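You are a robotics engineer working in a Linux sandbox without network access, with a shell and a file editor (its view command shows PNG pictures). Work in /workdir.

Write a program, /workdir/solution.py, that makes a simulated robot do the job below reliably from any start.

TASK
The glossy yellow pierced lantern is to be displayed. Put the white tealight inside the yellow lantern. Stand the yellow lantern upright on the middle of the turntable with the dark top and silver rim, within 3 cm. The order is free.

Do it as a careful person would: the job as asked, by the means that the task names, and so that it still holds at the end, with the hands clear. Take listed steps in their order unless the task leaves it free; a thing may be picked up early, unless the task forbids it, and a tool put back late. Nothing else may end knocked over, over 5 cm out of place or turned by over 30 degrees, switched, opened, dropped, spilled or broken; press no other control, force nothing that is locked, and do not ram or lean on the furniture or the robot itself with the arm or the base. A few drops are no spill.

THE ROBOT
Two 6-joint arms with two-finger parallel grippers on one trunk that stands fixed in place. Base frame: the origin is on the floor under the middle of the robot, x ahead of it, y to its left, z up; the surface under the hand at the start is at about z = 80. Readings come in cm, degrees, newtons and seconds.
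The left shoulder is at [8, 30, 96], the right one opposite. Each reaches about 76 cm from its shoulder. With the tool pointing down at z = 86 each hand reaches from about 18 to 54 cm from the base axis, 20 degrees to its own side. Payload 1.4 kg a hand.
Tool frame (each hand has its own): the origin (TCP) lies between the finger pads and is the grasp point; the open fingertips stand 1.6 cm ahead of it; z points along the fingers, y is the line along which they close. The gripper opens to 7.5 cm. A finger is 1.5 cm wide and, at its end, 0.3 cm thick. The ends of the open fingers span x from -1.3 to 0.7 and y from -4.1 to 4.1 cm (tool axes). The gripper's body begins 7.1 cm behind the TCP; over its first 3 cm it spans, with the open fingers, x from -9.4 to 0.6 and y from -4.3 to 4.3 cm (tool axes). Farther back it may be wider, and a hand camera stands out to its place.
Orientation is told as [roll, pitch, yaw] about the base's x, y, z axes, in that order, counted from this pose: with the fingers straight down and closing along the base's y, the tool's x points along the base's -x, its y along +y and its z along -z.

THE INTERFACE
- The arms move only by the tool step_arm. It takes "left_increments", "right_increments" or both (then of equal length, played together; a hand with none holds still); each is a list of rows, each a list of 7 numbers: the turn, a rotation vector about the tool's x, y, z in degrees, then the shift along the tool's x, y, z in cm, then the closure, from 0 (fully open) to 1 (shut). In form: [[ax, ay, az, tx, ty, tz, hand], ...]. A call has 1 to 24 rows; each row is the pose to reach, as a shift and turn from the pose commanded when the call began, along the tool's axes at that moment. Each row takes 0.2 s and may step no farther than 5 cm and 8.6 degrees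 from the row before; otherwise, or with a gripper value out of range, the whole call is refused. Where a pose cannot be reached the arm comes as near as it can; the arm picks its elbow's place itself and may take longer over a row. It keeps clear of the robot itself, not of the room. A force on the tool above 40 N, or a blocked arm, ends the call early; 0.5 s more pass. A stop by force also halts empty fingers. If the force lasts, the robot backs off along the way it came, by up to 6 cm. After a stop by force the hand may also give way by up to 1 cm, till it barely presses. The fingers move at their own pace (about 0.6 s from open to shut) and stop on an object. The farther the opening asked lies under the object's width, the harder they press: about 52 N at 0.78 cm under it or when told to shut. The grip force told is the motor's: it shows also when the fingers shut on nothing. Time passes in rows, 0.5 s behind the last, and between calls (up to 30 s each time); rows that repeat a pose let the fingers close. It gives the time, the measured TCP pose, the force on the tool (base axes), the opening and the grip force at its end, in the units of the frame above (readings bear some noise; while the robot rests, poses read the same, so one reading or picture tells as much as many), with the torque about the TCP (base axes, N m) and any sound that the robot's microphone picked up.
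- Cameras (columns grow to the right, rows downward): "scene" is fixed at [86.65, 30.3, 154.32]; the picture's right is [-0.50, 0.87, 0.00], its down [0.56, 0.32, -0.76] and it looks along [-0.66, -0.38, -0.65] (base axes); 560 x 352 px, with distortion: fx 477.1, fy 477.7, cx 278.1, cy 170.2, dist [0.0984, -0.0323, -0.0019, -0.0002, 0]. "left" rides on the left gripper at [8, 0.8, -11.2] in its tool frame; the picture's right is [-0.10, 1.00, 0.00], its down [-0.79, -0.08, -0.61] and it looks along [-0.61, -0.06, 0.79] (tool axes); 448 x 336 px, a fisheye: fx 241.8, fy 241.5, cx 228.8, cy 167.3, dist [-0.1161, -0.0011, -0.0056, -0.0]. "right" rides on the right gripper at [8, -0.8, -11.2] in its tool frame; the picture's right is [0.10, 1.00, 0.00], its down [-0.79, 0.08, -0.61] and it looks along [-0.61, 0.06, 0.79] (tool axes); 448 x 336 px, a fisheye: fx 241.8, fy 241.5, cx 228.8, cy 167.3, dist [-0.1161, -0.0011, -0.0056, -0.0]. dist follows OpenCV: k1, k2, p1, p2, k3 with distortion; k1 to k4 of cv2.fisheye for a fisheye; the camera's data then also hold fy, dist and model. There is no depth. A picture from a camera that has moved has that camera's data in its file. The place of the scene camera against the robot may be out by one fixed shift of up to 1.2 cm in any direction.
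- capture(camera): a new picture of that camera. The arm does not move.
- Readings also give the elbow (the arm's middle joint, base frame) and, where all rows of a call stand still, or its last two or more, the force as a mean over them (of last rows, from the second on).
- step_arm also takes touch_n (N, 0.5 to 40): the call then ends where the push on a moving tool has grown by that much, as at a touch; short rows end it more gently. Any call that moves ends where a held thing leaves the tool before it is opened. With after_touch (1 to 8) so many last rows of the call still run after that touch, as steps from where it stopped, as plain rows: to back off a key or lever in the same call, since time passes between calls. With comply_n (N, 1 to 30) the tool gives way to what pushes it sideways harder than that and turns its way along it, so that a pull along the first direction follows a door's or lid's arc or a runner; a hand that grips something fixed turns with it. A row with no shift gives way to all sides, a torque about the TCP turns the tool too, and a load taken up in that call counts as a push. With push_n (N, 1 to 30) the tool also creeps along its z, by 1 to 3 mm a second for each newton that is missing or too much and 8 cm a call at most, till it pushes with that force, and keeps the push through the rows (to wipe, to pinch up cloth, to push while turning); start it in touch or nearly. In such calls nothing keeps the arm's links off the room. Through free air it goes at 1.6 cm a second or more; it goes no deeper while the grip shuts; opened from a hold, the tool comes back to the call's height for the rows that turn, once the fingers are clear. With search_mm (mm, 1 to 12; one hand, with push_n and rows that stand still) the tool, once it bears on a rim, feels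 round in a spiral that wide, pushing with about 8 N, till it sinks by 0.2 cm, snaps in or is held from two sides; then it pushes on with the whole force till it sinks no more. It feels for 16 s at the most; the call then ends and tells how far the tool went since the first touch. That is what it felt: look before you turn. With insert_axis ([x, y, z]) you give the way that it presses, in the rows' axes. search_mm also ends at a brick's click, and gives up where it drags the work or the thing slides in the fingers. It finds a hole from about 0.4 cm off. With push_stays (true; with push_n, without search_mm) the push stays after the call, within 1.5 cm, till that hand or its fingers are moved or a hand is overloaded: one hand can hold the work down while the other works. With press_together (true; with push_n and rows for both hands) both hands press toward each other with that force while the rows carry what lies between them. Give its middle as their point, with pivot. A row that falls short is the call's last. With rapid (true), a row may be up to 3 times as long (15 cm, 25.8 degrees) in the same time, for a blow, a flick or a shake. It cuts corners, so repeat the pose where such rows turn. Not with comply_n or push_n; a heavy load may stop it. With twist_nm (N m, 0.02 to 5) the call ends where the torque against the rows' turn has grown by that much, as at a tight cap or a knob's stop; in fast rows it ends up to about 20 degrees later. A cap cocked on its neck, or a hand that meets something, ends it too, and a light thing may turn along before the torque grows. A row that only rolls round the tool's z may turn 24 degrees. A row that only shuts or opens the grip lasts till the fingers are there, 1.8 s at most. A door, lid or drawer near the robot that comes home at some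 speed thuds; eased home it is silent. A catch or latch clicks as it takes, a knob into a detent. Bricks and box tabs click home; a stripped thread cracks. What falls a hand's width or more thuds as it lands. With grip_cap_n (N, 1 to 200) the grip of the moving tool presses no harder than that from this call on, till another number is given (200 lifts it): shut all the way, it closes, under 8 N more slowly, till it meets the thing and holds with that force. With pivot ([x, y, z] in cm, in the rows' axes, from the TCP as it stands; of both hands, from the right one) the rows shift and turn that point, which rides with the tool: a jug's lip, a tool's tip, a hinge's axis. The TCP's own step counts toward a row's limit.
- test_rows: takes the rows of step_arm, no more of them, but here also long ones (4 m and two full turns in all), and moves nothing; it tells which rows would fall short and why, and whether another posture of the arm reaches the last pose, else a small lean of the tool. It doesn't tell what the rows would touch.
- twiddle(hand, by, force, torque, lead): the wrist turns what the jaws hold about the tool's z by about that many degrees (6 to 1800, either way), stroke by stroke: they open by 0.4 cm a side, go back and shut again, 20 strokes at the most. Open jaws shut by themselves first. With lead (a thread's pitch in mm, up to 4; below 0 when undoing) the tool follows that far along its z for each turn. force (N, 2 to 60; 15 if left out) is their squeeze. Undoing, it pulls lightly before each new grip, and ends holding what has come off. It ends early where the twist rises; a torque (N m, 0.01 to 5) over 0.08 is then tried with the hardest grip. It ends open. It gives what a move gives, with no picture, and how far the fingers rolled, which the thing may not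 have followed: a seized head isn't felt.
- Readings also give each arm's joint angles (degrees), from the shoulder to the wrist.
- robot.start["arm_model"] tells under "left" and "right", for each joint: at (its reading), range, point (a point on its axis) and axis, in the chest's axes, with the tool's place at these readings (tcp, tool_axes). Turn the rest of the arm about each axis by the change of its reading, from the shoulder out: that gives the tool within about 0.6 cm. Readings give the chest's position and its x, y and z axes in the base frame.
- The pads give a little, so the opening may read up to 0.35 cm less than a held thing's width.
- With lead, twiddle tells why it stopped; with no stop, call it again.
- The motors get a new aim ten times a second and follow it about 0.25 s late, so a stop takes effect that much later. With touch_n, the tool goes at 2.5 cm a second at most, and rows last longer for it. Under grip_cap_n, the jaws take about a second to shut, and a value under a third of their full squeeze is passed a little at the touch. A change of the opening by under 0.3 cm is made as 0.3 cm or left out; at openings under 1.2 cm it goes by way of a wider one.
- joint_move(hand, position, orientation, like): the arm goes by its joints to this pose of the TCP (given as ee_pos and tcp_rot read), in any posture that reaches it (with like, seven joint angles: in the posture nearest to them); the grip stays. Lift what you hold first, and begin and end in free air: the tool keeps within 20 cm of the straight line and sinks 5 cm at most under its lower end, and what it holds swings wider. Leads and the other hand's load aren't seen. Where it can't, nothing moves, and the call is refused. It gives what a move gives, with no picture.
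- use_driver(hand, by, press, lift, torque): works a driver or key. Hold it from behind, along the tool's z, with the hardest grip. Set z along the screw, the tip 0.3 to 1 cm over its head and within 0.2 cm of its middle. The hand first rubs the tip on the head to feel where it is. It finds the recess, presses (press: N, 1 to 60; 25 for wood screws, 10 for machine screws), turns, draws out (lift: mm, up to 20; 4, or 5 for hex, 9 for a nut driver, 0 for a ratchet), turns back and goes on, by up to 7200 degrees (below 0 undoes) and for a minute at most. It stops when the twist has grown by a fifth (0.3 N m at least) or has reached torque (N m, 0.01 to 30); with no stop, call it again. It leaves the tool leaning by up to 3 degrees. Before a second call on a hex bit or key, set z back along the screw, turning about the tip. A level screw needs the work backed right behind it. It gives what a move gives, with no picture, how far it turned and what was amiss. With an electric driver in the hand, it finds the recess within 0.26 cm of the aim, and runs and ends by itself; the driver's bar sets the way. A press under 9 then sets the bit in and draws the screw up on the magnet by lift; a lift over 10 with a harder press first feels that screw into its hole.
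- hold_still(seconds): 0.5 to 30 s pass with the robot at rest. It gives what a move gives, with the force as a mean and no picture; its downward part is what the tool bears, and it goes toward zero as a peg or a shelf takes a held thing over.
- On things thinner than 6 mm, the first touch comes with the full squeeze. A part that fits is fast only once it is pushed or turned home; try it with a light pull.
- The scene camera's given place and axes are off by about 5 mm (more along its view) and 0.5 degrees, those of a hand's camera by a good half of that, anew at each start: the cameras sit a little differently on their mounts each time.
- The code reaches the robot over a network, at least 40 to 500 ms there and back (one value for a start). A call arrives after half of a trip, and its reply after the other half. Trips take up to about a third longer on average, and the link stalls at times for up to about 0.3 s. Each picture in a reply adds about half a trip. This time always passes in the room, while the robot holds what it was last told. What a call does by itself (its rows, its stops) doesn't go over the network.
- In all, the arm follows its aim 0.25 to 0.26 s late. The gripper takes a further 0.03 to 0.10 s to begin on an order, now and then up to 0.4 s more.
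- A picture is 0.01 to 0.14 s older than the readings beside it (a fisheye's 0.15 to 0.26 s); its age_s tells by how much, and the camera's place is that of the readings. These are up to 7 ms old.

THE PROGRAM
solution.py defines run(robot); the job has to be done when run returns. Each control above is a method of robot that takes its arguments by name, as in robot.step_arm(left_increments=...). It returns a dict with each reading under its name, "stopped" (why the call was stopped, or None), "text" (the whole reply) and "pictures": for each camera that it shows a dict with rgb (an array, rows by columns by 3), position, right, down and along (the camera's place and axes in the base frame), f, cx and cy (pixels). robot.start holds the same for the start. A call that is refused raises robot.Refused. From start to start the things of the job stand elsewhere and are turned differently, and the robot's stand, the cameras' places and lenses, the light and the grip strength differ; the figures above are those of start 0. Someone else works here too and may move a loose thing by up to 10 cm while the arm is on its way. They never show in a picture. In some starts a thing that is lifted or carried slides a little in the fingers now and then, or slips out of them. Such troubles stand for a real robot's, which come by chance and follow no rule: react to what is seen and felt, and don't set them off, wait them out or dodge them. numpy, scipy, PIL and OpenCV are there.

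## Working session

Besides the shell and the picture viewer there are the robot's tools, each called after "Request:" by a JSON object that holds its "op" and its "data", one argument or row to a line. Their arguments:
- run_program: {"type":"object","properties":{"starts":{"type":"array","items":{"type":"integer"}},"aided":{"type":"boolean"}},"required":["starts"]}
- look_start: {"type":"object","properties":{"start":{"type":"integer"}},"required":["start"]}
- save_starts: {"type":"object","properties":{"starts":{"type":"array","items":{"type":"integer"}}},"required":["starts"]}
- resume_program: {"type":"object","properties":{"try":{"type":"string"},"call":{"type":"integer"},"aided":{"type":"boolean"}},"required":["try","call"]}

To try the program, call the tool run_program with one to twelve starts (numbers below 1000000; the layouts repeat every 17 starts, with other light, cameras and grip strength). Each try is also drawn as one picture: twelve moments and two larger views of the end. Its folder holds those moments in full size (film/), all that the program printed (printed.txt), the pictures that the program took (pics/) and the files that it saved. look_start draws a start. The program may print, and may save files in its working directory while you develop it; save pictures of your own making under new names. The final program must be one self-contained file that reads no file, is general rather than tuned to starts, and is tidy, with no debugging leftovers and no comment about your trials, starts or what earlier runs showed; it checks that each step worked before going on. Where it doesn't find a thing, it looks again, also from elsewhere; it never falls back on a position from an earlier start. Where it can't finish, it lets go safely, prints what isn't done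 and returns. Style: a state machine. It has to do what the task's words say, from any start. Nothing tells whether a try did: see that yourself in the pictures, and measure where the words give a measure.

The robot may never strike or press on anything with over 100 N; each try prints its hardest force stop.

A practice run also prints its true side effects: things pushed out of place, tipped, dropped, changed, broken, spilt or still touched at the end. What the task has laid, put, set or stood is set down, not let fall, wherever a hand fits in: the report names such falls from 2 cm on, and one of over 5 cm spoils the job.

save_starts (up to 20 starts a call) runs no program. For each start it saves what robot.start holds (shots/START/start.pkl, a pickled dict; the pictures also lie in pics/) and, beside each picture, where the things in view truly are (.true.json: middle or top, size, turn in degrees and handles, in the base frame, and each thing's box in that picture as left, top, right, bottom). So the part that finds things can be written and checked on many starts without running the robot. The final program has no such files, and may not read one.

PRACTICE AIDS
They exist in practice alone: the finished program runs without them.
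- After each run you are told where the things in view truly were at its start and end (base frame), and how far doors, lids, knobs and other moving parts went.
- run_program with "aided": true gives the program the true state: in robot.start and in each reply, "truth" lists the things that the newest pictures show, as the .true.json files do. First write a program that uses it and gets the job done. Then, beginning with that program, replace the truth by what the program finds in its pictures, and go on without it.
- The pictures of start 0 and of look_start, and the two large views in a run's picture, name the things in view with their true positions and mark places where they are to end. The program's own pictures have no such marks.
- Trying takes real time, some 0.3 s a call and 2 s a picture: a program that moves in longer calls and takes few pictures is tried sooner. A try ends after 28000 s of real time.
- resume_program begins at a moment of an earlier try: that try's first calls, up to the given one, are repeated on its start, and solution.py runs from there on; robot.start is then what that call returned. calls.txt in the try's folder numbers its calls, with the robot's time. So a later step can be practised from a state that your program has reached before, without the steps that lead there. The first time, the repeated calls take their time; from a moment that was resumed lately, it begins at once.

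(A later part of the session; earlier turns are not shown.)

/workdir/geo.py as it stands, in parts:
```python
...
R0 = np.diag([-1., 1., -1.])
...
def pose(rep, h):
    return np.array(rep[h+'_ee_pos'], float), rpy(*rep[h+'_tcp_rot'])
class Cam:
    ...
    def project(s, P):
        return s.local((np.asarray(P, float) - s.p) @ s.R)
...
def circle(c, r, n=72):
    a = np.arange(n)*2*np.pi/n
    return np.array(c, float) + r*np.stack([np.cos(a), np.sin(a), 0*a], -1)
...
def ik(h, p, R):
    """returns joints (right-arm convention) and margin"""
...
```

View /workdir/my/a.png

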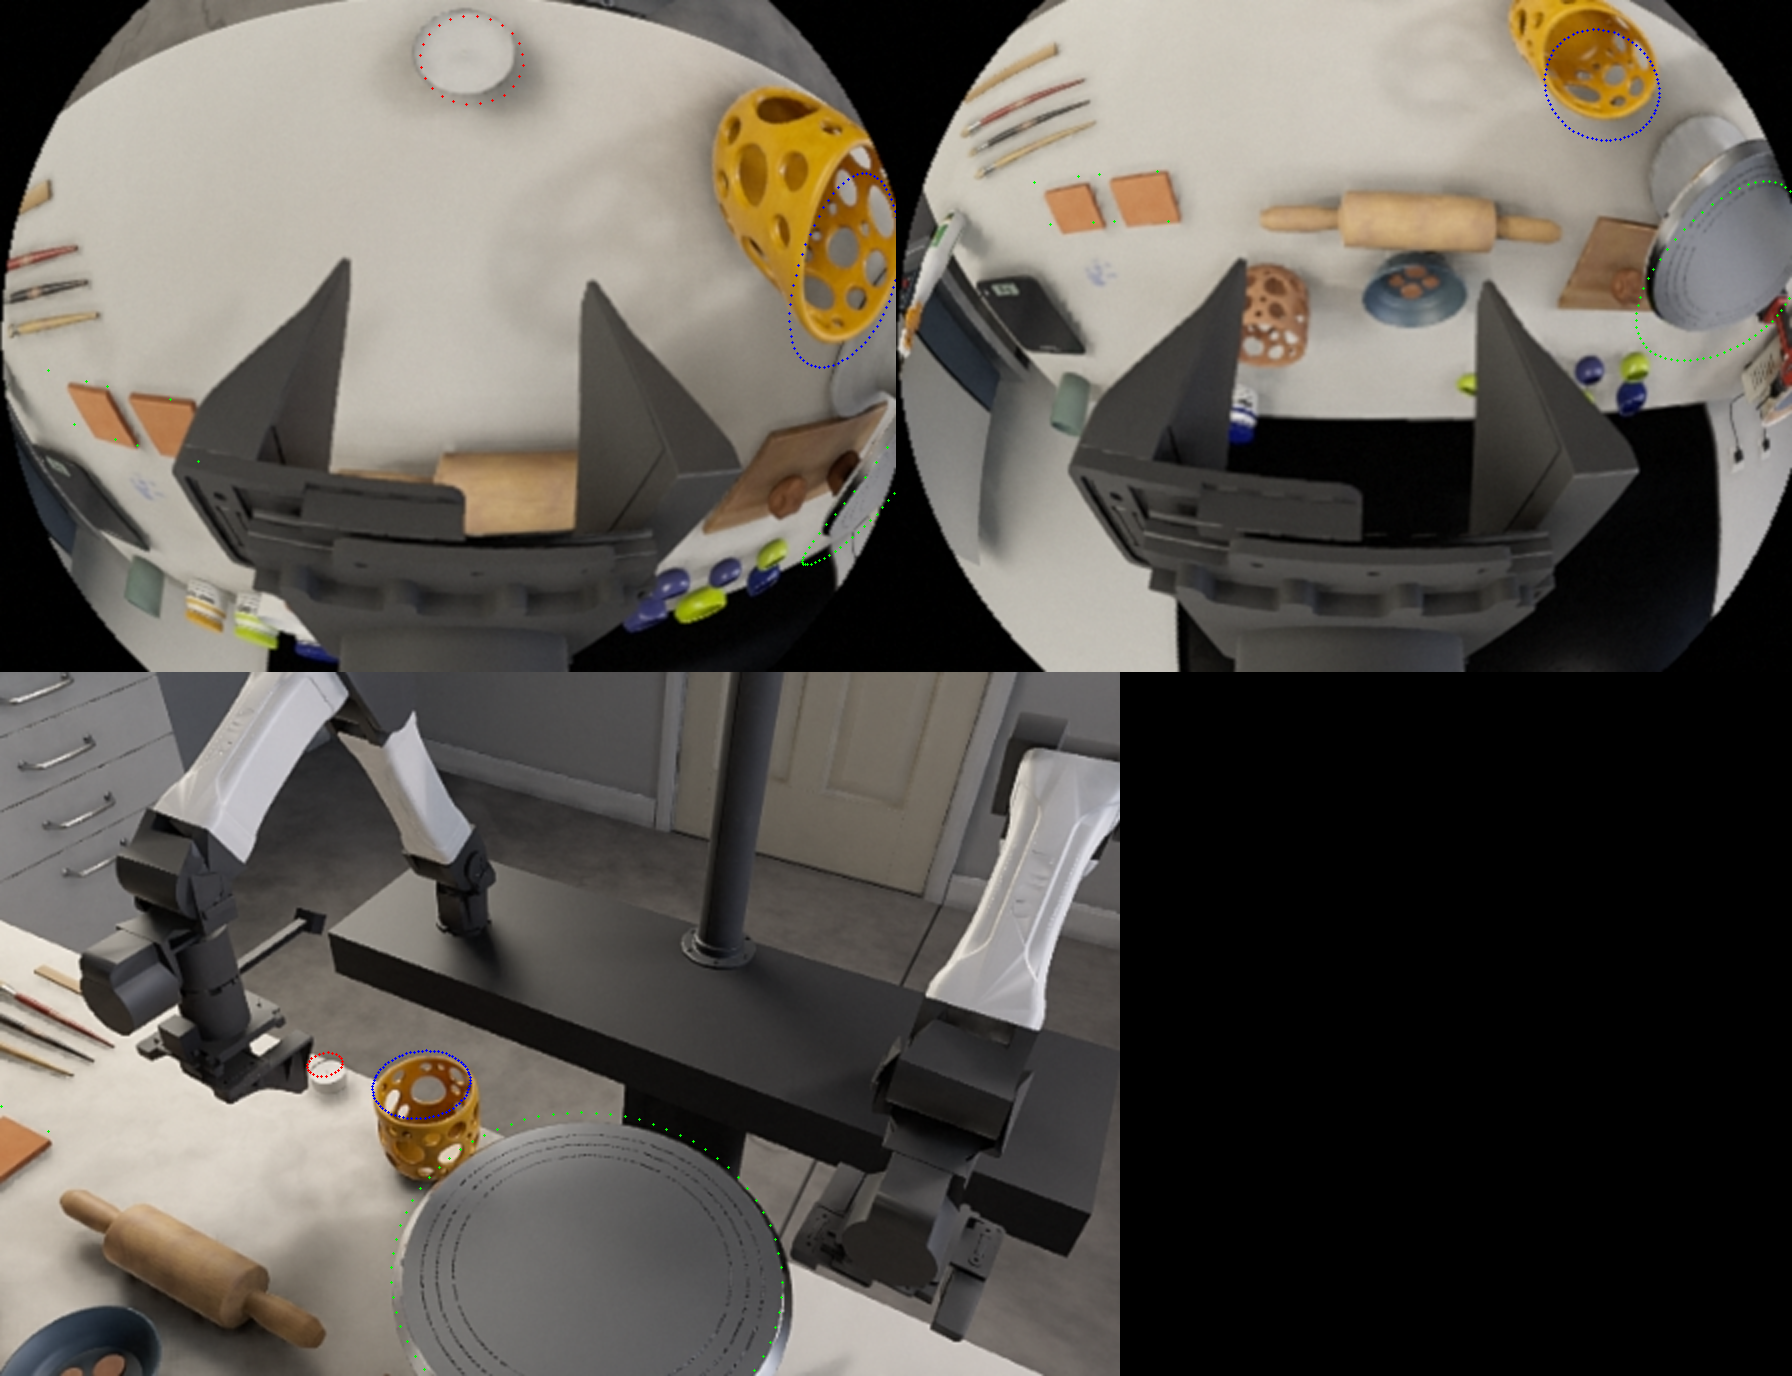

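```bash
cd /workdir; cat > dev.py <<'EOF'
import pickle
np.set_printoptions(precision=2, suppress=True, linewidth=200)
def aim(az, tilt, lean=0.):
    return Rot.from_euler('ZYX', [az, -tilt, lean], degrees=True).as_matrix() @ R0
def bearing(h, p):
    return np.degrees(np.arctan2(p[1] - (-30 if h == 'right' else 30), p[0] - 6))
def thing(rep, name):
    for t in rep.get('truth', []):
        if t['name'] == name: return t
class Dev:
    def __init__(s, robot):
        s.r = robot; s.rep = robot.start; s.log = [('start', robot.start, robot.start)]
        s.grip = {h: 0. if robot.start[h+'_gripper_width'] > 7.3 else 1. for h in ('left', 'right')}
    def move(s, h, p, R, grip=None, step=3., astep=6., hold=0, **kw):
        if grip is not None: s.grip[h] = grip
        while True:
            p0, Ra = pose(s.rep, h)
            d = Ra.T @ (np.array(p, float) - p0); w = Rot.from_matrix(Ra.T @ R).as_rotvec(degrees=True)
            n = int(max(1, np.ceil(np.linalg.norm(d)/step), np.ceil(np.linalg.norm(w)/astep)))
            m = min(n, 24-hold)
            rows = [[*map(float, w*k/n), *map(float, d*k/n), s.grip[h]] for k in range(1, m+1)]
            rows += [rows[-1]]*hold
            s.rep = s.r.step_arm(**{h+'_increments': rows}, **kw)
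            s.log.append(('move', s.rep, s.rep)); s.show(h, p)
            if m == n or s.rep['stopped'] or 'out of reach' in s.rep['text']: return s.rep
    def rel(s, h, d, n=1, grip=None, hold=0, **kw):
        if grip is not None: s.grip[h] = grip
        p0, Ra = pose(s.rep, h); e = Ra.T @ np.array(d, float)
        rows = [[0., 0., 0., *map(float, e*k/n), s.grip[h]] for k in range(1, n+1)]
        rows += [rows[-1]]*hold
        s.rep = s.r.step_arm(**{h+'_increments': rows}, **kw)
        s.log.append(('move', s.rep, s.rep)); s.show(h, p0+d)
        return s.rep
    def show(s, h, p):
        r = s.rep
        extra = [l for l in r['text'].split('\n') if not l.startswith(('t:', 'left_', 'right_', 'chest', 'left joints', 'right joints'))]
        print(len(s.log)-1, h[0], 'goal', np.round(p, 2), 'got', r[h+'_ee_pos'], r[h+'_tcp_rot'], 'F', r[h+'_force'], 'w', r[h+'_gripper_width'], r[h+'_grip_force'], r['stopped'], extra, 't', r['t'])
    def cap(s, c, tag=''):
        r = s.r.capture(camera=c); s.log.append(('cap '+c+' '+tag, r, s.rep)); return r
    def save(s):
        pickle.dump(s.log, open('log.pkl', 'wb'))
EOF
cat > exp1.py <<'EOF'
def run(robot):
    d = Dev(robot); st = robot.start
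    T = np.array(thing(st, 'top of the turntable')['top']); L = np.array(thing(st, 'pierced lantern')['centre'])
    for h in ('left', 'right'):
        p, R = pose(d.rep, h)
        d.move(h, [p[0], p[1], 103], aim(bearing(h, p), 10))
    h = 'right'
    for p, daz, tilt in [([35,-20,104],0,10), ([40,-25,110],0,25), ([45,-20,104],30,25), ([40,-15,104],-30,15), ([42,-10,108],0,30),
                         ([45,-30,98],60,10), ([45,-30,98],0,10), ([50,-15,100],0,35), ([35,-20,104],0,10)]:
        R = aim(bearing(h, p)+daz, tilt); print(ik(h, p, R))
        d.move(h, p, R, hold=2); d.cap(h)
    d.move(h, [30,-45,104], aim(-20, 10))
    h = 'left'
    for p, daz, tilt in [([35,10,106],0,20), ([40,0,108],0,30), ([40,-5,104],20,30), ([42,12,112],0,35), ([35,-8,100],0,30), ([38,5,106],-30,25)]:
        R = aim(bearing(h, p)+daz, tilt); print(ik(h, p, R))
        d.move(h, p, R, hold=2); d.cap(h)
    d.move(h, [30,45,106], aim(20, 15))
    d.cap('scene')
    d.save()
EOF
cat geo.py dev.py exp1.py > solution.py
```

```text
(no output)
```

Request:
{"op": "run_program", "data": {
  "starts": [0,3,7,12],
  "aided": true
}}

```text
start 0: the program ran to its end; ended at 53 s after 35 calls; force stops 0; side effects: none; picture: runs/003_start0/film.png
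truly, at the start (base frame, cm): tealight middle [32.7, -30.3, 80.8], turned -17.0 degrees; pierced lantern middle [35.5, -14.4, 84.5], turned 31.0 degrees; top of the turntable top [47.0, 10.0, 92.5], turned -90.0 degrees; rolling pin middle [58.5, -24.0, 82.8], turned -90.0 degrees; turntable platter middle [47.0, 10.0, 91.9], turned to -0.0 degrees (shut 0.0, open 90.0); turntable base middle [47.0, 10.0, 85.1], turned -90.0 degrees; bisque test tile middle [57.0, -52.0, 80.4], turned -90.0 degrees; cut-out clay disc middle [68.0, -23.0, 80.9], turned -90.0 degrees; cut-out clay disc middle [70.0, -25.0, 80.9], turned -90.0 degrees; scrap dish middle [70.0, -23.0, 81.8], turned -90.0 degrees; pierced leather-hard cup middle [72.0, -40.0, 84.5], turned -50.0 degrees; stirring stick middle [35.0, -66.0, 80.2], turned -92.0 degrees; bisque test tile middle [57.0, -62.0, 80.4], turned -90.0 degrees; large ball of soft clay middle [65.0, 16.0, 83.4]; liner brush middle [43.3, -66.0, 80.5], turned -89.0 degrees; mop brush middle [40.0, -66.0, 80.5], turned -92.0 degrees
truly, at the end (base frame, cm): tealight middle [32.7, -30.3, 80.8], turned -17.0 degrees; pierced lantern middle [35.5, -14.4, 84.5], turned 31.0 degrees; top of the turntable top [47.0, 10.0, 92.5], turned -90.0 degrees; stirring stick middle [35.0, -66.0, 80.2], turned -92.0 degrees; mop brush middle [40.0, -66.0, 80.5], turned -92.0 degrees; liner brush middle [43.3, -66.0, 80.5], turned -89.0 degrees; bisque test tile middle [57.0, -52.0, 80.4], turned -90.0 degrees; round brush middle [46.6, -66.0, 80.5], turned -86.0 degrees; bisque test tile middle [57.0, -62.0, 80.4], turned -90.0 degrees; turntable platter middle [47.0, 10.0, 91.9], turned to -0.0 degrees (shut 0.0, open 90.0); rolling pin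 middle [58.5, -24.0, 82.8], turned -90.0 degrees; turntable base middle [47.0, 10.0, 85.1], turned -90.0 degrees
truly, parts that move: turntable platter turns from 0 (shut) to 90 (open) degrees: -0 at the start, -0 to -0 on the way, -0 at the end; drill trigger slides from 0 (shut) to 8 (open) mm: -0 at the start, -0 to -0 on the way, -0 at the end; drill clutch ring turns from 0 (shut) to 320 (open) degrees: 320.4 at the start, 320.4 to 320.4 on the way, 320.4 at the end; wheel speed dial turns from 0 (shut) to 240 (open) degrees: 0 at the start, 0 to 0 on the way, 0 at the end
-5.3] F [0.8, 0.2, 0.8] w 7.51 0.0 None [] t 14.1
(array([29.05, 16.98, 64.02, 69.  , 90.  ,  0.  ]), np.float64(18.99773527417007))
11 r goal [ 42 -10 108] got [41.98, -10.07, 107.18] [-0.3, -28.5, 28.4] F [2.3, 0.3, -1.2] w 7.51 0.0 None [] t 17.1
(array([  1.79,  27.05,  69.88,  77.76,  81.51, -57.82]), np.float64(10.236273477936564))
13 r goal [ 45 -30  98] got [45.3, -29.62, 98.56] [-0.9, -11.4, 60.3] F [-3.0, 0.5, -0.8] w 7.51 0.0 None [] t 20.3
(array([ 0.  , 27.28, 69.72, 73.  , 90.  ,  0.  ]), np.float64(15.003275342058842))
15 r goal [ 45 -30  98] got [45.02, -29.95, 98.15] [0.2, -9.7, 1.1] F [-2.7, -0.3, 0.5] w 7.51 0.0 None [] t 24.0
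(array([18.82, 20.2 , 80.31, 44.49, 90.  ,  0.  ]), np.float64(43.51022594951013))
17 r goal [ 50 -15 100] got [50.28, -15.14, 99.19] [-0.2, -34.3, 18.3] F [4.7, 1.3, 0.7] w 7.51 0.0 None [] t 26.7
(array([19.03,  9.65, 79.4 , 80.95, 90.  ,  0.  ]), np.float64(7.050167008094633))
19 r goal [ 35 -20 104] got [35.16, -20.16, 104.09] [-0.1, -10.4, 18.9] F [0.7, 0.6, 0.1] w 7.51 0.0 None [] t 29.5
21 r goal [ 30 -45 104] got [29.63, -44.87, 104.36] [-0.3, -10.1, -20.1] F [-0.2, 1.5, -0.2] w 7.51 0.1 None [] t 32.4
(array([34.59, 11.55, 73.19, 75.26, 90.  , -0.  ]), np.float64(12.740109297424041))
22 l goal [ 35  10 106] got [35.07, 10.02, 106.31] [0.0, -20.6, -33.6] F [-2.6, 2.3, -3.9] w 7.51 0.0 None [] t 35.0
(array([41.42, 29.36, 45.99, 74.64, 90.  , -0.  ]), np.float64(13.355724351689645))
24 l goal [ 40   0 108] got [39.85, 0.15, 108.36] [0.2, -30.4, -41.7] F [-4.1, 4.4, -3.6] w 7.51 0.0 None [] t 37.3
(array([ 47.82,  37.25,  42.88,  71.7 , 100.79,  19.27]), np.float64(16.296545346809808))
26 l goal [ 40  -5 104] got [39.8, -4.94, 103.91] [-0.1, -29.4, -26.3] F [-3.0, 4.3, -3.0] w 7.51 0.1 None [] t 39.5
(array([26.57, 13.52, 60.43, 71.04, 90.  , -0.  ]), np.float64(16.95594600467291))
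28 l goal [ 42  12 112] got [42.44, 11.55, 111.38] [0.4, -34.5, -26.5] F [3.8, -2.2, 3.1] w 7.51 0.0 None [] t 42.7
(array([52.65, 28.65, 66.35, 55.  , 90.  ,  0.  ]), np.float64(32.99947281396882))
30 l goal [ 35  -8 100] got [34.59, -7.39, 100.53] [0.0, -30.3, -52.2] F [-1.6, 3.6, -2.0] w 7.51 0.1 None [] t 45.8
(array([ 35.7 ,  21.89,  60.19,  76.41,  76.95, -29.81]), np.float64(11.590575109586709))
32 l goal [ 38   5 106] got [38.18, 4.58, 105.8] [0.4, -24.8, -68.8] F [-2.5, 1.0, -3.6] w 7.51 0.1 None [] t 48.4
34 l goal [ 30  45 106] got [30.07, 44.66, 106.01] [-0.4, -15.1, 19.5] F [-4.0, -3.5, -5.1] w 7.51 0.0 None [] t 52.5

start 3: the program ran to its end; ended at 47 s after 35 calls; force stops 0; side effects: none; picture: runs/003_start3/film.png
truly, at the start (base frame, cm): tealight middle [47.9, -28.5, 80.8], turned -33.0 degrees; pierced lantern middle [46.1, -11.1, 84.5], turned -131.0 degrees; top of the turntable top [52.0, 15.0, 92.5], turned -90.0 degrees; turntable platter middle [52.0, 15.0, 91.9], turned to -0.0 degrees (shut 0.0, open 90.0); turntable base middle [52.0, 15.0, 85.1], turned -90.0 degrees; rolling pin middle [63.5, -19.0, 82.8], turned -90.0 degrees; bisque test tile middle [62.0, -47.0, 80.4], turned -90.0 degrees; stirring stick middle [40.0, -61.0, 80.2], turned -92.0 degrees; liner brush middle [48.3, -61.0, 80.5], turned -89.0 degrees; mop brush middle [45.0, -61.0, 80.5], turned -92.0 degrees; bisque test tile middle [62.0, -57.0, 80.4], turned -90.0 degrees; round brush middle [51.6, -61.0, 80.5], turned -86.0 degrees; cut-out clay disc middle [73.0, -18.0, 80.9], turned -90.0 degrees; cut-out clay disc middle [75.0, -20.0, 80.9], turned -90.0 degrees; pierced leather-hard cup middle [77.0, -35.0, 84.5], turned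 -50.0 degrees; scrap dish middle [75.0, -18.0, 81.8], turned -90.0 degrees
truly, at the end (base frame, cm): tealight middle [47.9, -28.5, 80.8], turned -33.0 degrees; pierced lantern middle [46.1, -11.1, 84.5], turned -131.0 degrees; top of the turntable top [52.0, 15.0, 92.5], turned -90.0 degrees; stirring stick middle [40.0, -61.0, 80.2], turned -92.0 degrees; mop brush middle [45.0, -61.0, 80.5], turned -92.0 degrees; liner brush middle [48.3, -61.0, 80.5], turned -89.0 degrees; round brush middle [51.6, -61.0, 80.5], turned -86.0 degrees; turntable platter middle [52.0, 15.0, 91.9], turned to -0.0 degrees (shut 0.0, open 90.0); bisque test tile middle [62.0, -47.0, 80.4], turned -90.0 degrees; bisque test tile middle [62.0, -57.0, 80.4], turned -90.0 degrees; turntable base middle [52.0, 15.0, 85.1], turned -90.0 degrees
truly, parts that move: turntable platter turns from 0 (shut) to 90 (open) degrees: -0 at the start, -0 to -0 on the way, -0 at the end
[0.6, -15.3, -5.4] F [-4.1, -1.9, -4.1] w 7.5 0.0 None [] t 12.4
(array([29.05, 16.98, 64.02, 69.  , 90.  ,  0.  ]), np.float64(18.99773527417007))
11 r goal [ 42 -10 108] got [42.32, -10.03, 107.16] [-0.3, -28.7, 28.2] F [2.4, 0.2, 0.9] w 7.5 0.0 None [] t 15.1
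(array([  1.79,  27.05,  69.88,  77.76,  81.51, -57.82]), np.float64(10.236273477936564))
13 r goal [ 45 -30  98] got [45.07, -29.55, 98.53] [-0.6, -11.2, 60.6] F [-6.0, 0.8, -2.6] w 7.5 0.0 None [] t 17.9
(array([ 0.  , 27.28, 69.72, 73.  , 90.  ,  0.  ]), np.float64(15.003275342058842))
15 r goal [ 45 -30  98] got [45.02, -29.95, 98.11] [0.0, -9.9, 0.8] F [-4.2, 0.6, -1.1] w 7.5 0.0 None [] t 21.4
(array([18.82, 20.2 , 80.31, 44.49, 90.  ,  0.  ]), np.float64(43.51022594951013))
17 r goal [ 50 -15 100] got [50.34, -15.36, 99.43] [0.3, -34.0, 17.9] F [3.4, 0.1, 2.2] w 7.5 0.0 None [] t 23.8
(array([19.03,  9.65, 79.4 , 80.95, 90.  ,  0.  ]), np.float64(7.050167008094633))
19 r goal [ 35 -20 104] got [35.39, -19.84, 103.89] [-0.3, -10.6, 19.1] F [4.0, 1.7, 3.2] w 7.5 0.0 None [] t 26.3
21 r goal [ 30 -45 104] got [29.48, -44.78, 104.19] [-0.3, -10.2, -19.6] F [-0.6, 2.9, -1.6] w 7.5 0.0 None [] t 29.0
(array([34.59, 11.55, 73.19, 75.26, 90.  , -0.  ]), np.float64(12.740109297424041))
22 l goal [ 35  10 106] got [34.77, 9.86, 106.55] [0.0, -20.6, -34.0] F [-3.7, 3.6, -4.4] w 7.5 0.1 None [] t 31.4
(array([41.42, 29.36, 45.99, 74.64, 90.  , -0.  ]), np.float64(13.355724351689645))
24 l goal [ 40   0 108] got [40.04, 0.06, 107.9] [0.4, -30.0, -41.4] F [-3.4, 4.0, -4.7] w 7.5 0.2 None [] t 33.5
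(array([ 47.82,  37.25,  42.88,  71.7 , 100.79,  19.27]), np.float64(16.296545346809808))
26 l goal [ 40  -5 104] got [40.0, -5.03, 104.08] [-0.3, -29.6, -26.5] F [-4.1, 5.0, -3.6] w 7.5 0.0 None [] t 35.3
(array([26.57, 13.52, 60.43, 71.04, 90.  , -0.  ]), np.float64(16.95594600467291))
28 l goal [ 42  12 112] got [41.99, 11.48, 111.16] [0.5, -34.2, -26.5] F [-1.1, 0.7, -2.7] w 7.5 0.1 None [] t 38.0
(array([52.65, 28.65, 66.35, 55.  , 90.  ,  0.  ]), np.float64(32.99947281396882))
30 l goal [ 35  -8 100] got [34.91, -7.2, 100.69] [0.4, -30.5, -52.5] F [-3.0, 4.5, -2.2] w 7.5 0.1 None [] t 40.8
(array([ 35.7 ,  21.89,  60.19,  76.41,  76.95, -29.81]), np.float64(11.590575109586709))
32 l goal [ 38   5 106] got [38.38, 4.34, 105.88] [0.2, -25.4, -68.4] F [-1.8, 0.6, -2.0] w 7.5 0.1 None [] t 43.1
34 l goal [ 30  45 106] got [29.99, 44.91, 106.13] [-0.1, -15.1, 19.2] F [-0.7, -2.0, -1.4] w 7.5 0.2 None [] t 46.9

start 7: the program ran to its end; ended at 44 s after 35 calls; force stops 0; side effects: none; picture: runs/003_start7/film.png
truly, at the start (base frame, cm): tealight middle [40.8, -19.2, 80.8], turned 86.0 degrees; pierced lantern middle [44.9, -7.0, 84.5], turned -148.0 degrees; top of the turntable top [52.0, 15.0, 92.5], turned -90.0 degrees; turntable platter middle [52.0, 15.0, 91.9], turned to -0.0 degrees (shut 0.0, open 90.0); turntable base middle [52.0, 15.0, 85.1], turned -90.0 degrees; rolling pin middle [63.5, -19.0, 82.8], turned -90.0 degrees; bisque test tile middle [62.0, -47.0, 80.4], turned -90.0 degrees; stirring stick middle [40.0, -61.0, 80.2], turned -92.0 degrees; liner brush middle [48.3, -61.0, 80.5], turned -89.0 degrees; mop brush middle [45.0, -61.0, 80.5], turned -92.0 degrees; bisque test tile middle [62.0, -57.0, 80.4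], turned -90.0 degrees; round brush middle [51.6, -61.0, 80.5], turned -86.0 degrees; cut-out clay disc middle [73.0, -18.0, 80.9], turned -90.0 degrees; cut-out clay disc middle [75.0, -20.0, 80.9], turned -90.0 degrees; pierced leather-hard cup middle [77.0, -35.0, 84.5], turned -50.0 degrees; scrap dish middle [75.0, -18.0, 81.8], turned -90.0 degrees
truly, at the end (base frame, cm): tealight middle [40.8, -19.2, 80.8], turned 86.0 degrees; pierced lantern middle [44.9, -7.0, 84.5], turned -148.0 degrees; top of the turntable top [52.0, 15.0, 92.5], turned -90.0 degrees; stirring stick middle [40.0, -61.0, 80.2], turned -92.0 degrees; mop brush middle [45.0, -61.0, 80.5], turned -92.0 degrees; liner brush middle [48.3, -61.0, 80.5], turned -89.0 degrees; round brush middle [51.6, -61.0, 80.5], turned -86.0 degrees; turntable platter middle [52.0, 15.0, 91.9], turned to -0.0 degrees (shut 0.0, open 90.0); bisque test tile middle [62.0, -47.0, 80.4], turned -90.0 degrees; bisque test tile middle [62.0, -57.0, 80.4], turned -90.0 degrees; turntable base middle [52.0, 15.0, 85.1], turned -90.0 degrees
truly, parts that move: turntable platter turns from 0 (shut) to 90 (open) degrees: -0 at the start, -0 to -0 on the way, -0 at the end
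.6] F [-3.4, -2.2, -2.5] w 7.49 0.2 None [] t 12.0
(array([29.05, 16.98, 64.02, 69.  , 90.  ,  0.  ]), np.float64(18.99773527417007))
11 r goal [ 42 -10 108] got [42.11, -10.15, 107.27] [-0.2, -28.6, 28.2] F [0.5, -0.5, -1.6] w 7.49 0.0 None [] t 14.5
(array([  1.79,  27.05,  69.88,  77.76,  81.51, -57.82]), np.float64(10.236273477936564))
13 r goal [ 45 -30  98] got [45.26, -29.5, 98.68] [-1.0, -11.5, 60.9] F [-4.2, 0.6, -1.1] w 7.49 0.0 None [] t 17.1
(array([ 0.  , 27.28, 69.72, 73.  , 90.  ,  0.  ]), np.float64(15.003275342058842))
15 r goal [ 45 -30  98] got [45.01, -29.91, 98.01] [0.0, -9.7, 0.6] F [-1.5, 0.7, 0.6] w 7.49 0.0 None [] t 20.4
(array([18.82, 20.2 , 80.31, 44.49, 90.  ,  0.  ]), np.float64(43.51022594951013))
17 r goal [ 50 -15 100] got [50.28, -15.33, 99.32] [0.5, -33.8, 17.9] F [4.3, 1.5, 1.4] w 7.49 0.0 None [] t 22.7
(array([19.03,  9.65, 79.4 , 80.95, 90.  ,  0.  ]), np.float64(7.050167008094633))
19 r goal [ 35 -20 104] got [35.09, -19.86, 103.67] [-0.5, -10.1, 19.2] F [0.2, 0.4, -1.1] w 7.49 0.1 None [] t 24.9
21 r goal [ 30 -45 104] got [29.71, -44.91, 104.26] [0.3, -10.4, -20.3] F [1.7, 0.7, 1.0] w 7.49 0.1 None [] t 27.4
(array([34.59, 11.55, 73.19, 75.26, 90.  , -0.  ]), np.float64(12.740109297424041))
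22 l goal [ 35  10 106] got [34.84, 10.16, 106.35] [-0.2, -20.2, -33.9] F [-2.7, 2.3, -3.2] w 7.49 0.0 None [] t 30.0
(array([41.42, 29.36, 45.99, 74.64, 90.  , -0.  ]), np.float64(13.355724351689645))
24 l goal [ 40   0 108] got [40.05, -0.19, 108.21] [-0.2, -30.3, -41.5] F [-3.9, 4.9, -4.0] w 7.49 0.1 None [] t 31.8
(array([ 47.82,  37.25,  42.88,  71.7 , 100.79,  19.27]), np.float64(16.296545346809808))
26 l goal [ 40  -5 104] got [39.96, -4.9, 103.92] [0.6, -29.9, -26.7] F [-1.5, 2.3, -1.3] w 7.49 0.0 None [] t 33.5
(array([26.57, 13.52, 60.43, 71.04, 90.  , -0.  ]), np.float64(16.95594600467291))
28 l goal [ 42  12 112] got [42.23, 11.8, 111.34] [0.0, -34.4, -25.9] F [2.3, -1.7, 0.5] w 7.49 0.0 None [] t 36.0
(array([52.65, 28.65, 66.35, 55.  , 90.  ,  0.  ]), np.float64(32.99947281396882))
30 l goal [ 35  -8 100] got [34.59, -7.49, 100.69] [0.5, -30.6, -52.8] F [-0.8, 2.6, -1.0] w 7.49 0.1 None [] t 38.6
(array([ 35.7 ,  21.89,  60.19,  76.41,  76.95, -29.81]), np.float64(11.590575109586709))
32 l goal [ 38   5 106] got [38.31, 4.53, 105.55] [-0.4, -24.7, -68.2] F [-3.8, 2.6, -4.1] w 7.49 0.1 None [] t 40.7
34 l goal [ 30  45 106] got [29.94, 44.92, 105.96] [-0.3, -15.3, 19.7] F [0.0, -0.1, -0.6] w 7.49 0.1 None [] t 44.4

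start 12: the program ran to its end; ended at 59 s after 35 calls; force stops 0; side effects: none; picture: runs/003_start12/film.png
truly, at the start (base frame, cm): tealight middle [54.7, -15.9, 80.8], turned 118.0 degrees; pierced lantern middle [51.5, 1.9, 84.5], turned -65.0 degrees; top of the turntable top [57.0, 20.0, 92.5], turned -90.0 degrees; stirring stick middle [45.0, -56.0, 80.2], turned -92.0 degrees; turntable platter middle [57.0, 20.0, 91.9], turned to -0.0 degrees (shut 0.0, open 90.0); turntable base middle [57.0, 20.0, 85.1], turned -90.0 degrees; bisque test tile middle [67.0, -42.0, 80.4], turned -90.0 degrees; mop brush middle [50.0, -56.0, 80.5], turned -92.0 degrees; liner brush middle [53.3, -56.0, 80.5], turned -89.0 degrees; rolling pin middle [68.5, -14.0, 82.8], turned -90.0 degrees; round brush middle [56.6, -56.0, 80.5], turned -86.0 degrees; bisque test tile middle [67.0, -52.0, 80.4], turned -90.0 degrees; cut-out clay disc middle [78.0, -13.0, 80.9], turned -90.0 degrees; pierced leather-hard cup middle [82.0, -30.0, 84.5], turned -50.0 degrees; scrap dish middle [80.0, -13.0, 81.8], turned -90.0 degrees; wooden rib middle [73.0, 42.3, 80.3], turned -20.0 degrees
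truly, at the end (base frame, cm): tealight middle [54.7, -15.9, 80.8], turned 118.0 degrees; pierced lantern middle [51.5, 1.9, 84.5], turned -65.0 degrees; top of the turntable top [57.0, 20.0, 92.5], turned -90.0 degrees; stirring stick middle [45.0, -56.0, 80.2], turned -92.0 degrees; mop brush middle [50.0, -56.0, 80.5], turned -92.0 degrees; liner brush middle [53.3, -56.0, 80.5], turned -89.0 degrees; round brush middle [56.6, -56.0, 80.5], turned -86.0 degrees; turntable platter middle [57.0, 20.0, 91.9], turned to -0.0 degrees (shut 0.0, open 90.0); turntable base middle [57.0, 20.0, 85.1], turned -90.0 degrees; bisque test tile middle [67.0, -42.0, 80.4], turned -90.0 degrees; bisque test tile middle [67.0, -52.0, 80.4], turned -90.0 degrees
truly, parts that move: turntable platter turns from 0 (shut) to 90 (open) degrees: -0 at the start, -0 to -0 on the way, -0 at the end
] F [-4.0, -3.9, -3.2] w 7.49 0.2 None [] t 15.4
(array([29.05, 16.98, 64.02, 69.  , 90.  ,  0.  ]), np.float64(18.99773527417007))
11 r goal [ 42 -10 108] got [42.31, -10.06, 107.29] [0.1, -28.3, 28.2] F [-0.1, -0.2, -1.0] w 7.49 0.1 None [] t 18.8
(array([  1.79,  27.05,  69.88,  77.76,  81.51, -57.82]), np.float64(10.236273477936564))
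13 r goal [ 45 -30  98] got [45.14, -29.55, 98.69] [-1.2, -11.2, 60.8] F [-4.2, 0.8, -2.1] w 7.49 0.0 None [] t 22.3
(array([ 0.  , 27.28, 69.72, 73.  , 90.  ,  0.  ]), np.float64(15.003275342058842))
15 r goal [ 45 -30  98] got [45.03, -29.87, 98.1] [0.3, -9.9, 0.8] F [-3.5, 1.0, -0.8] w 7.49 0.1 None [] t 26.4
(array([18.82, 20.2 , 80.31, 44.49, 90.  ,  0.  ]), np.float64(43.51022594951013))
17 r goal [ 50 -15 100] got [50.19, -15.34, 99.14] [0.1, -33.8, 18.0] F [3.2, 0.6, 1.3] w 7.49 0.1 None [] t 29.6
(array([19.03,  9.65, 79.4 , 80.95, 90.  ,  0.  ]), np.float64(7.050167008094633))
19 r goal [ 35 -20 104] got [35.21, -20.04, 104.15] [-0.3, -11.0, 19.2] F [3.1, 0.1, 1.9] w 7.49 0.2 None [] t 32.8
21 r goal [ 30 -45 104] got [29.89, -44.83, 104.14] [-0.4, -9.7, -19.7] F [-3.5, 4.4, -4.7] w 7.49 0.0 None [] t 36.1
(array([34.59, 11.55, 73.19, 75.26, 90.  , -0.  ]), np.float64(12.740109297424041))
22 l goal [ 35  10 106] got [34.86, 9.84, 106.23] [-0.1, -20.4, -33.8] F [-3.1, 2.5, -3.7] w 7.49 0.1 None [] t 38.8
(array([41.42, 29.36, 45.99, 74.64, 90.  , -0.  ]), np.float64(13.355724351689645))
24 l goal [ 40   0 108] got [39.87, 0.11, 108.05] [0.5, -30.3, -41.9] F [-5.9, 4.6, -3.8] w 7.49 0.1 None [] t 41.5
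(array([ 47.82,  37.25,  42.88,  71.7 , 100.79,  19.27]), np.float64(16.296545346809808))
26 l goal [ 40  -5 104] got [39.93, -4.87, 103.85] [-0.2, -29.6, -26.4] F [-4.6, 4.8, -4.2] w 7.49 0.0 None [] t 44.0
(array([26.57, 13.52, 60.43, 71.04, 90.  , -0.  ]), np.float64(16.95594600467291))
28 l goal [ 42  12 112] got [42.36, 11.48, 111.52] [0.3, -34.5, -26.5] F [2.7, -2.4, 1.2] w 7.49 0.0 None [] t 47.3
(array([52.65, 28.65, 66.35, 55.  , 90.  ,  0.  ]), np.float64(32.99947281396882))
30 l goal [ 35  -8 100] got [34.71, -7.28, 100.62] [0.0, -30.3, -52.2] F [-1.4, 3.2, -2.0] w 7.49 0.0 None [] t 50.9
(array([ 35.7 ,  21.89,  60.19,  76.41,  76.95, -29.81]), np.float64(11.590575109586709))
32 l goal [ 38   5 106] got [38.05, 4.23, 105.24] [-0.1, -24.6, -68.2] F [-1.8, 0.2, -2.2] w 7.49 0.1 None [] t 53.9
34 l goal [ 30  45 106] got [30.04, 45.16, 106.2] [-0.6, -15.6, 19.4] F [-3.0, -2.7, -4.7] w 7.49 0.0 None [] t 58.4
```

```bash
cd /workdir; cat > ov.py <<'EOF'
from geo import *
import pickle, sys
from PIL import Image
def draw(c,truth,sc=1):
    im=cv2.resize(c.rgb,None,fx=sc,fy=sc,interpolation=cv2.INTER_CUBIC)
    def pl(P,col):
        for u in c.project(P): cv2.circle(im,(int((u[0]+.5)*sc),int((u[1]+.5)*sc)),1 if sc>2 else 0,col,-1)
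    for t in truth:
        if t['name']=='tealight': pl(circle(t['centre'][:2]+[t['centre'][2]+.9],1.9,24),(255,0,0))
        if t['name']=='pierced lantern': pl(circle(t['centre'][:2]+[t['centre'][2]+4.4],4.7),(0,0,255))
        if t['name']=='top of the turntable': pl(circle(t['top'],14.8,150),(0,255,0))
    return im
if __name__=='__main__':
    L=pickle.load(open(sys.argv[1]+'/log.pkl','rb'))
    tr=L[0][1]['truth']
    ims=[draw(Cam(r['pictures'][t.split()[1]]),tr) for t,r,_ in L if t.startswith('cap') and 'scene' not in t]
    while len(ims)%4: ims.append(ims[0]*0)
    Image.fromarray(np.vstack([np.hstack(ims[i:i+4]) for i in range(0,len(ims),4)])).save('my/a.png')
EOF
python3 ov.py runs/003_start12
```

```text
(no output)
```

View /workdir/my/a.png

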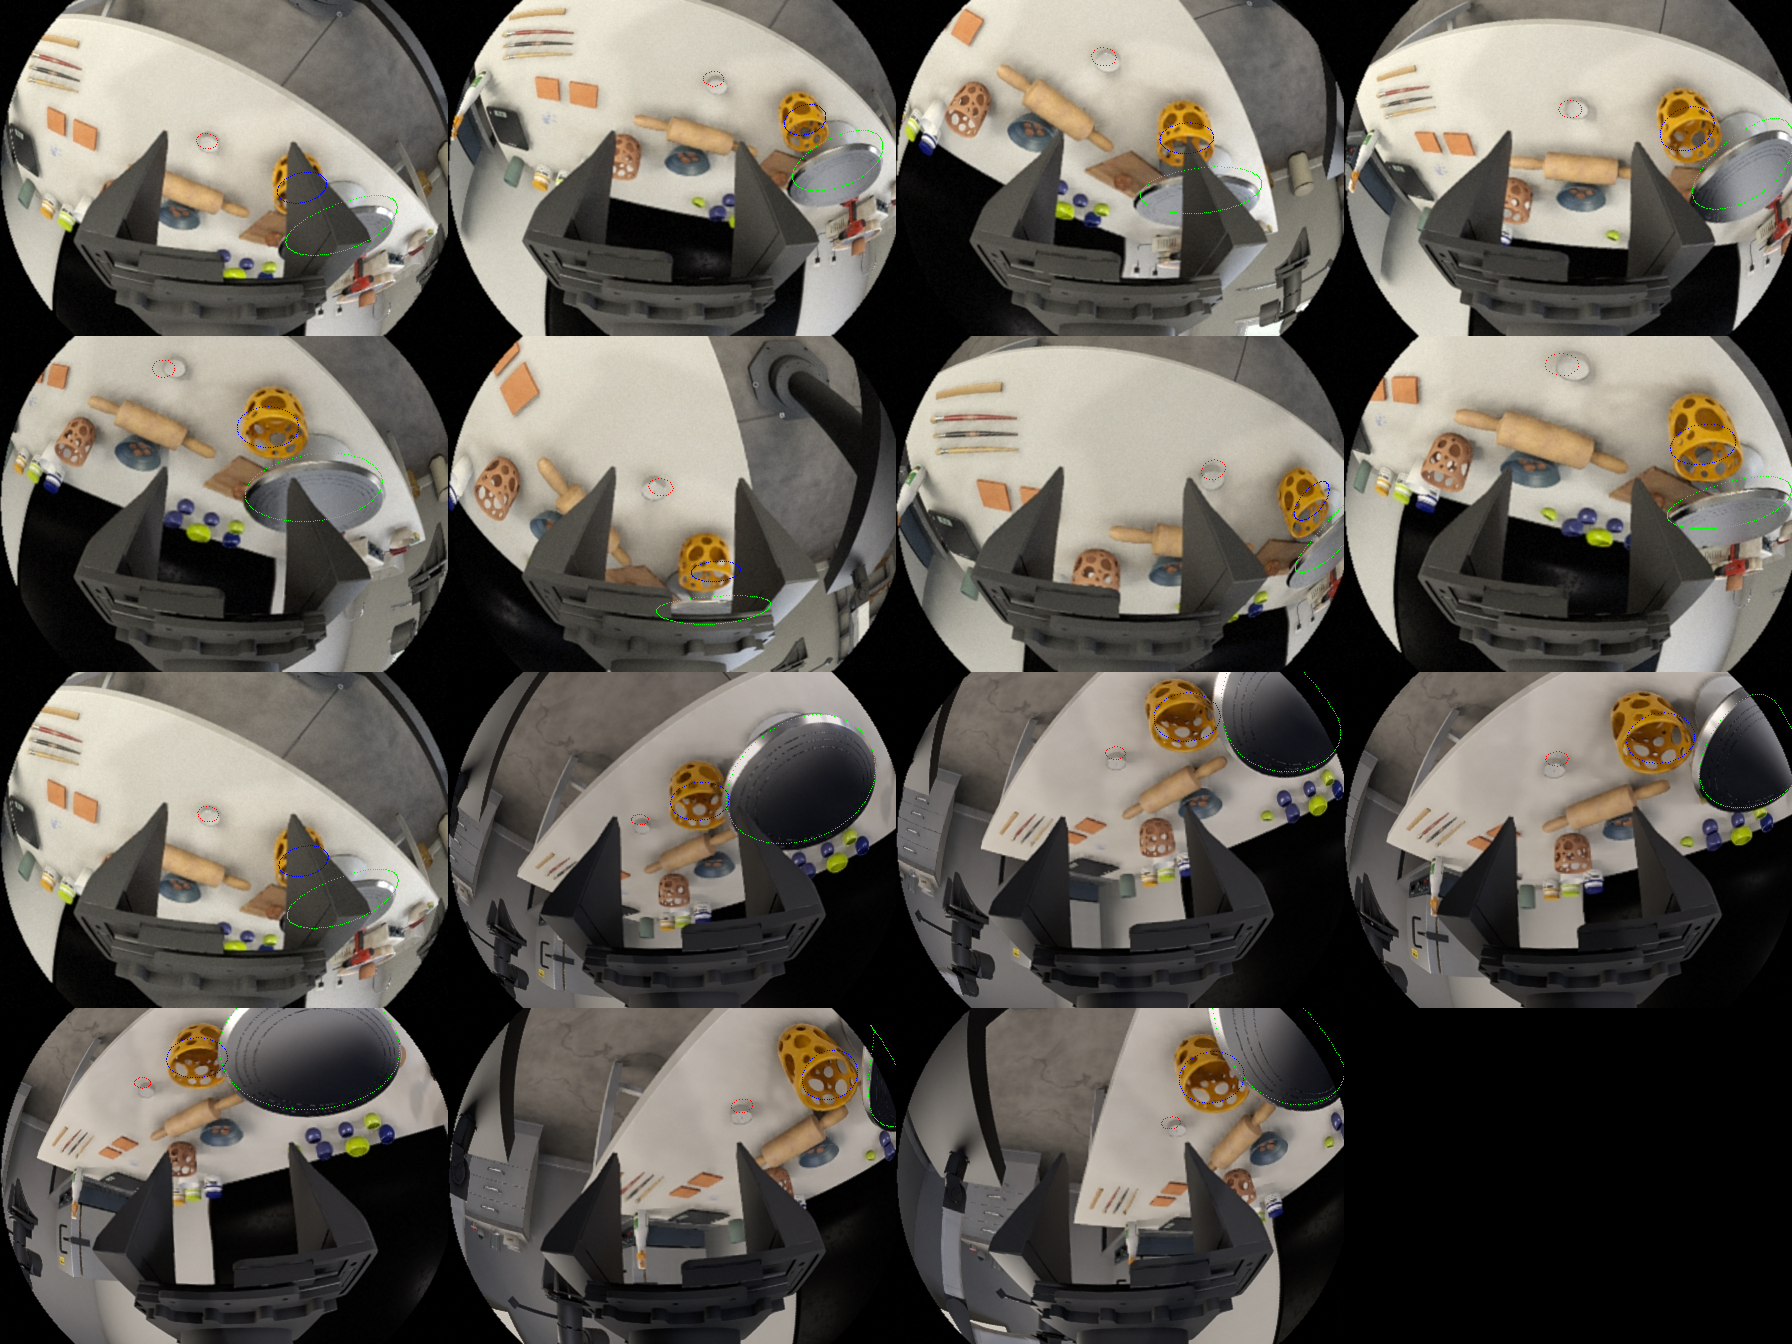

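```bash
cd /workdir; cat > zoom.py <<'EOF'
from geo import *
import pickle, sys
from PIL import Image
def virt(c,P,half,n=440):
    d=np.array(P,float)-c.p; D=np.linalg.norm(d); d/=D
    r=np.cross(d,[0,0,1.]); r/=np.linalg.norm(r); dn=np.cross(d,r)
    g=np.linspace(-half,half,n); X,Y=np.meshgrid(g,g)
    uv=c.project(np.array(P)+X[...,None]*r+Y[...,None]*dn).astype(np.float32)
    return cv2.remap(c.rgb,uv[...,0],uv[...,1],cv2.INTER_CUBIC)
def sheet(ims,k,name='my/a.png'):
    ims=list(ims)
    while len(ims)%k: ims.append(ims[0]*0)
    Image.fromarray(np.vstack([np.hstack(ims[i:i+k]) for i in range(0,len(ims),k)])).save(name)
EOF
python3 -c "
from zoom import *
ims=[]
for run,sel in [('003_start0',[(0,'l'),(2,'l'),(12,'T'),(6,'l')]),('003_start3',[(7,'l'),(2,'l'),(9,'T'),(12,'T')]),('003_start7',[(0,'t'),(3,'t'),(6,'t'),(4,'T')])]:
    L=pickle.load(open('runs/'+run+'/log.pkl','rb')); tr={t['name']:t for t in L[0][1]['truth']}
    C=[Cam(r['pictures'][t.split()[1]]) for t,r,_ in L if t.startswith('cap')]
    for i,k in sel:
        ims.append(virt(C[i],*{'l':(tr['pierced lantern']['centre'],8),'t':(tr['tealight']['centre'],5),'T':(tr['top of the turntable']['top'],20)}[k]))
sheet(ims,4)
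"
```

```text
(no output)
```

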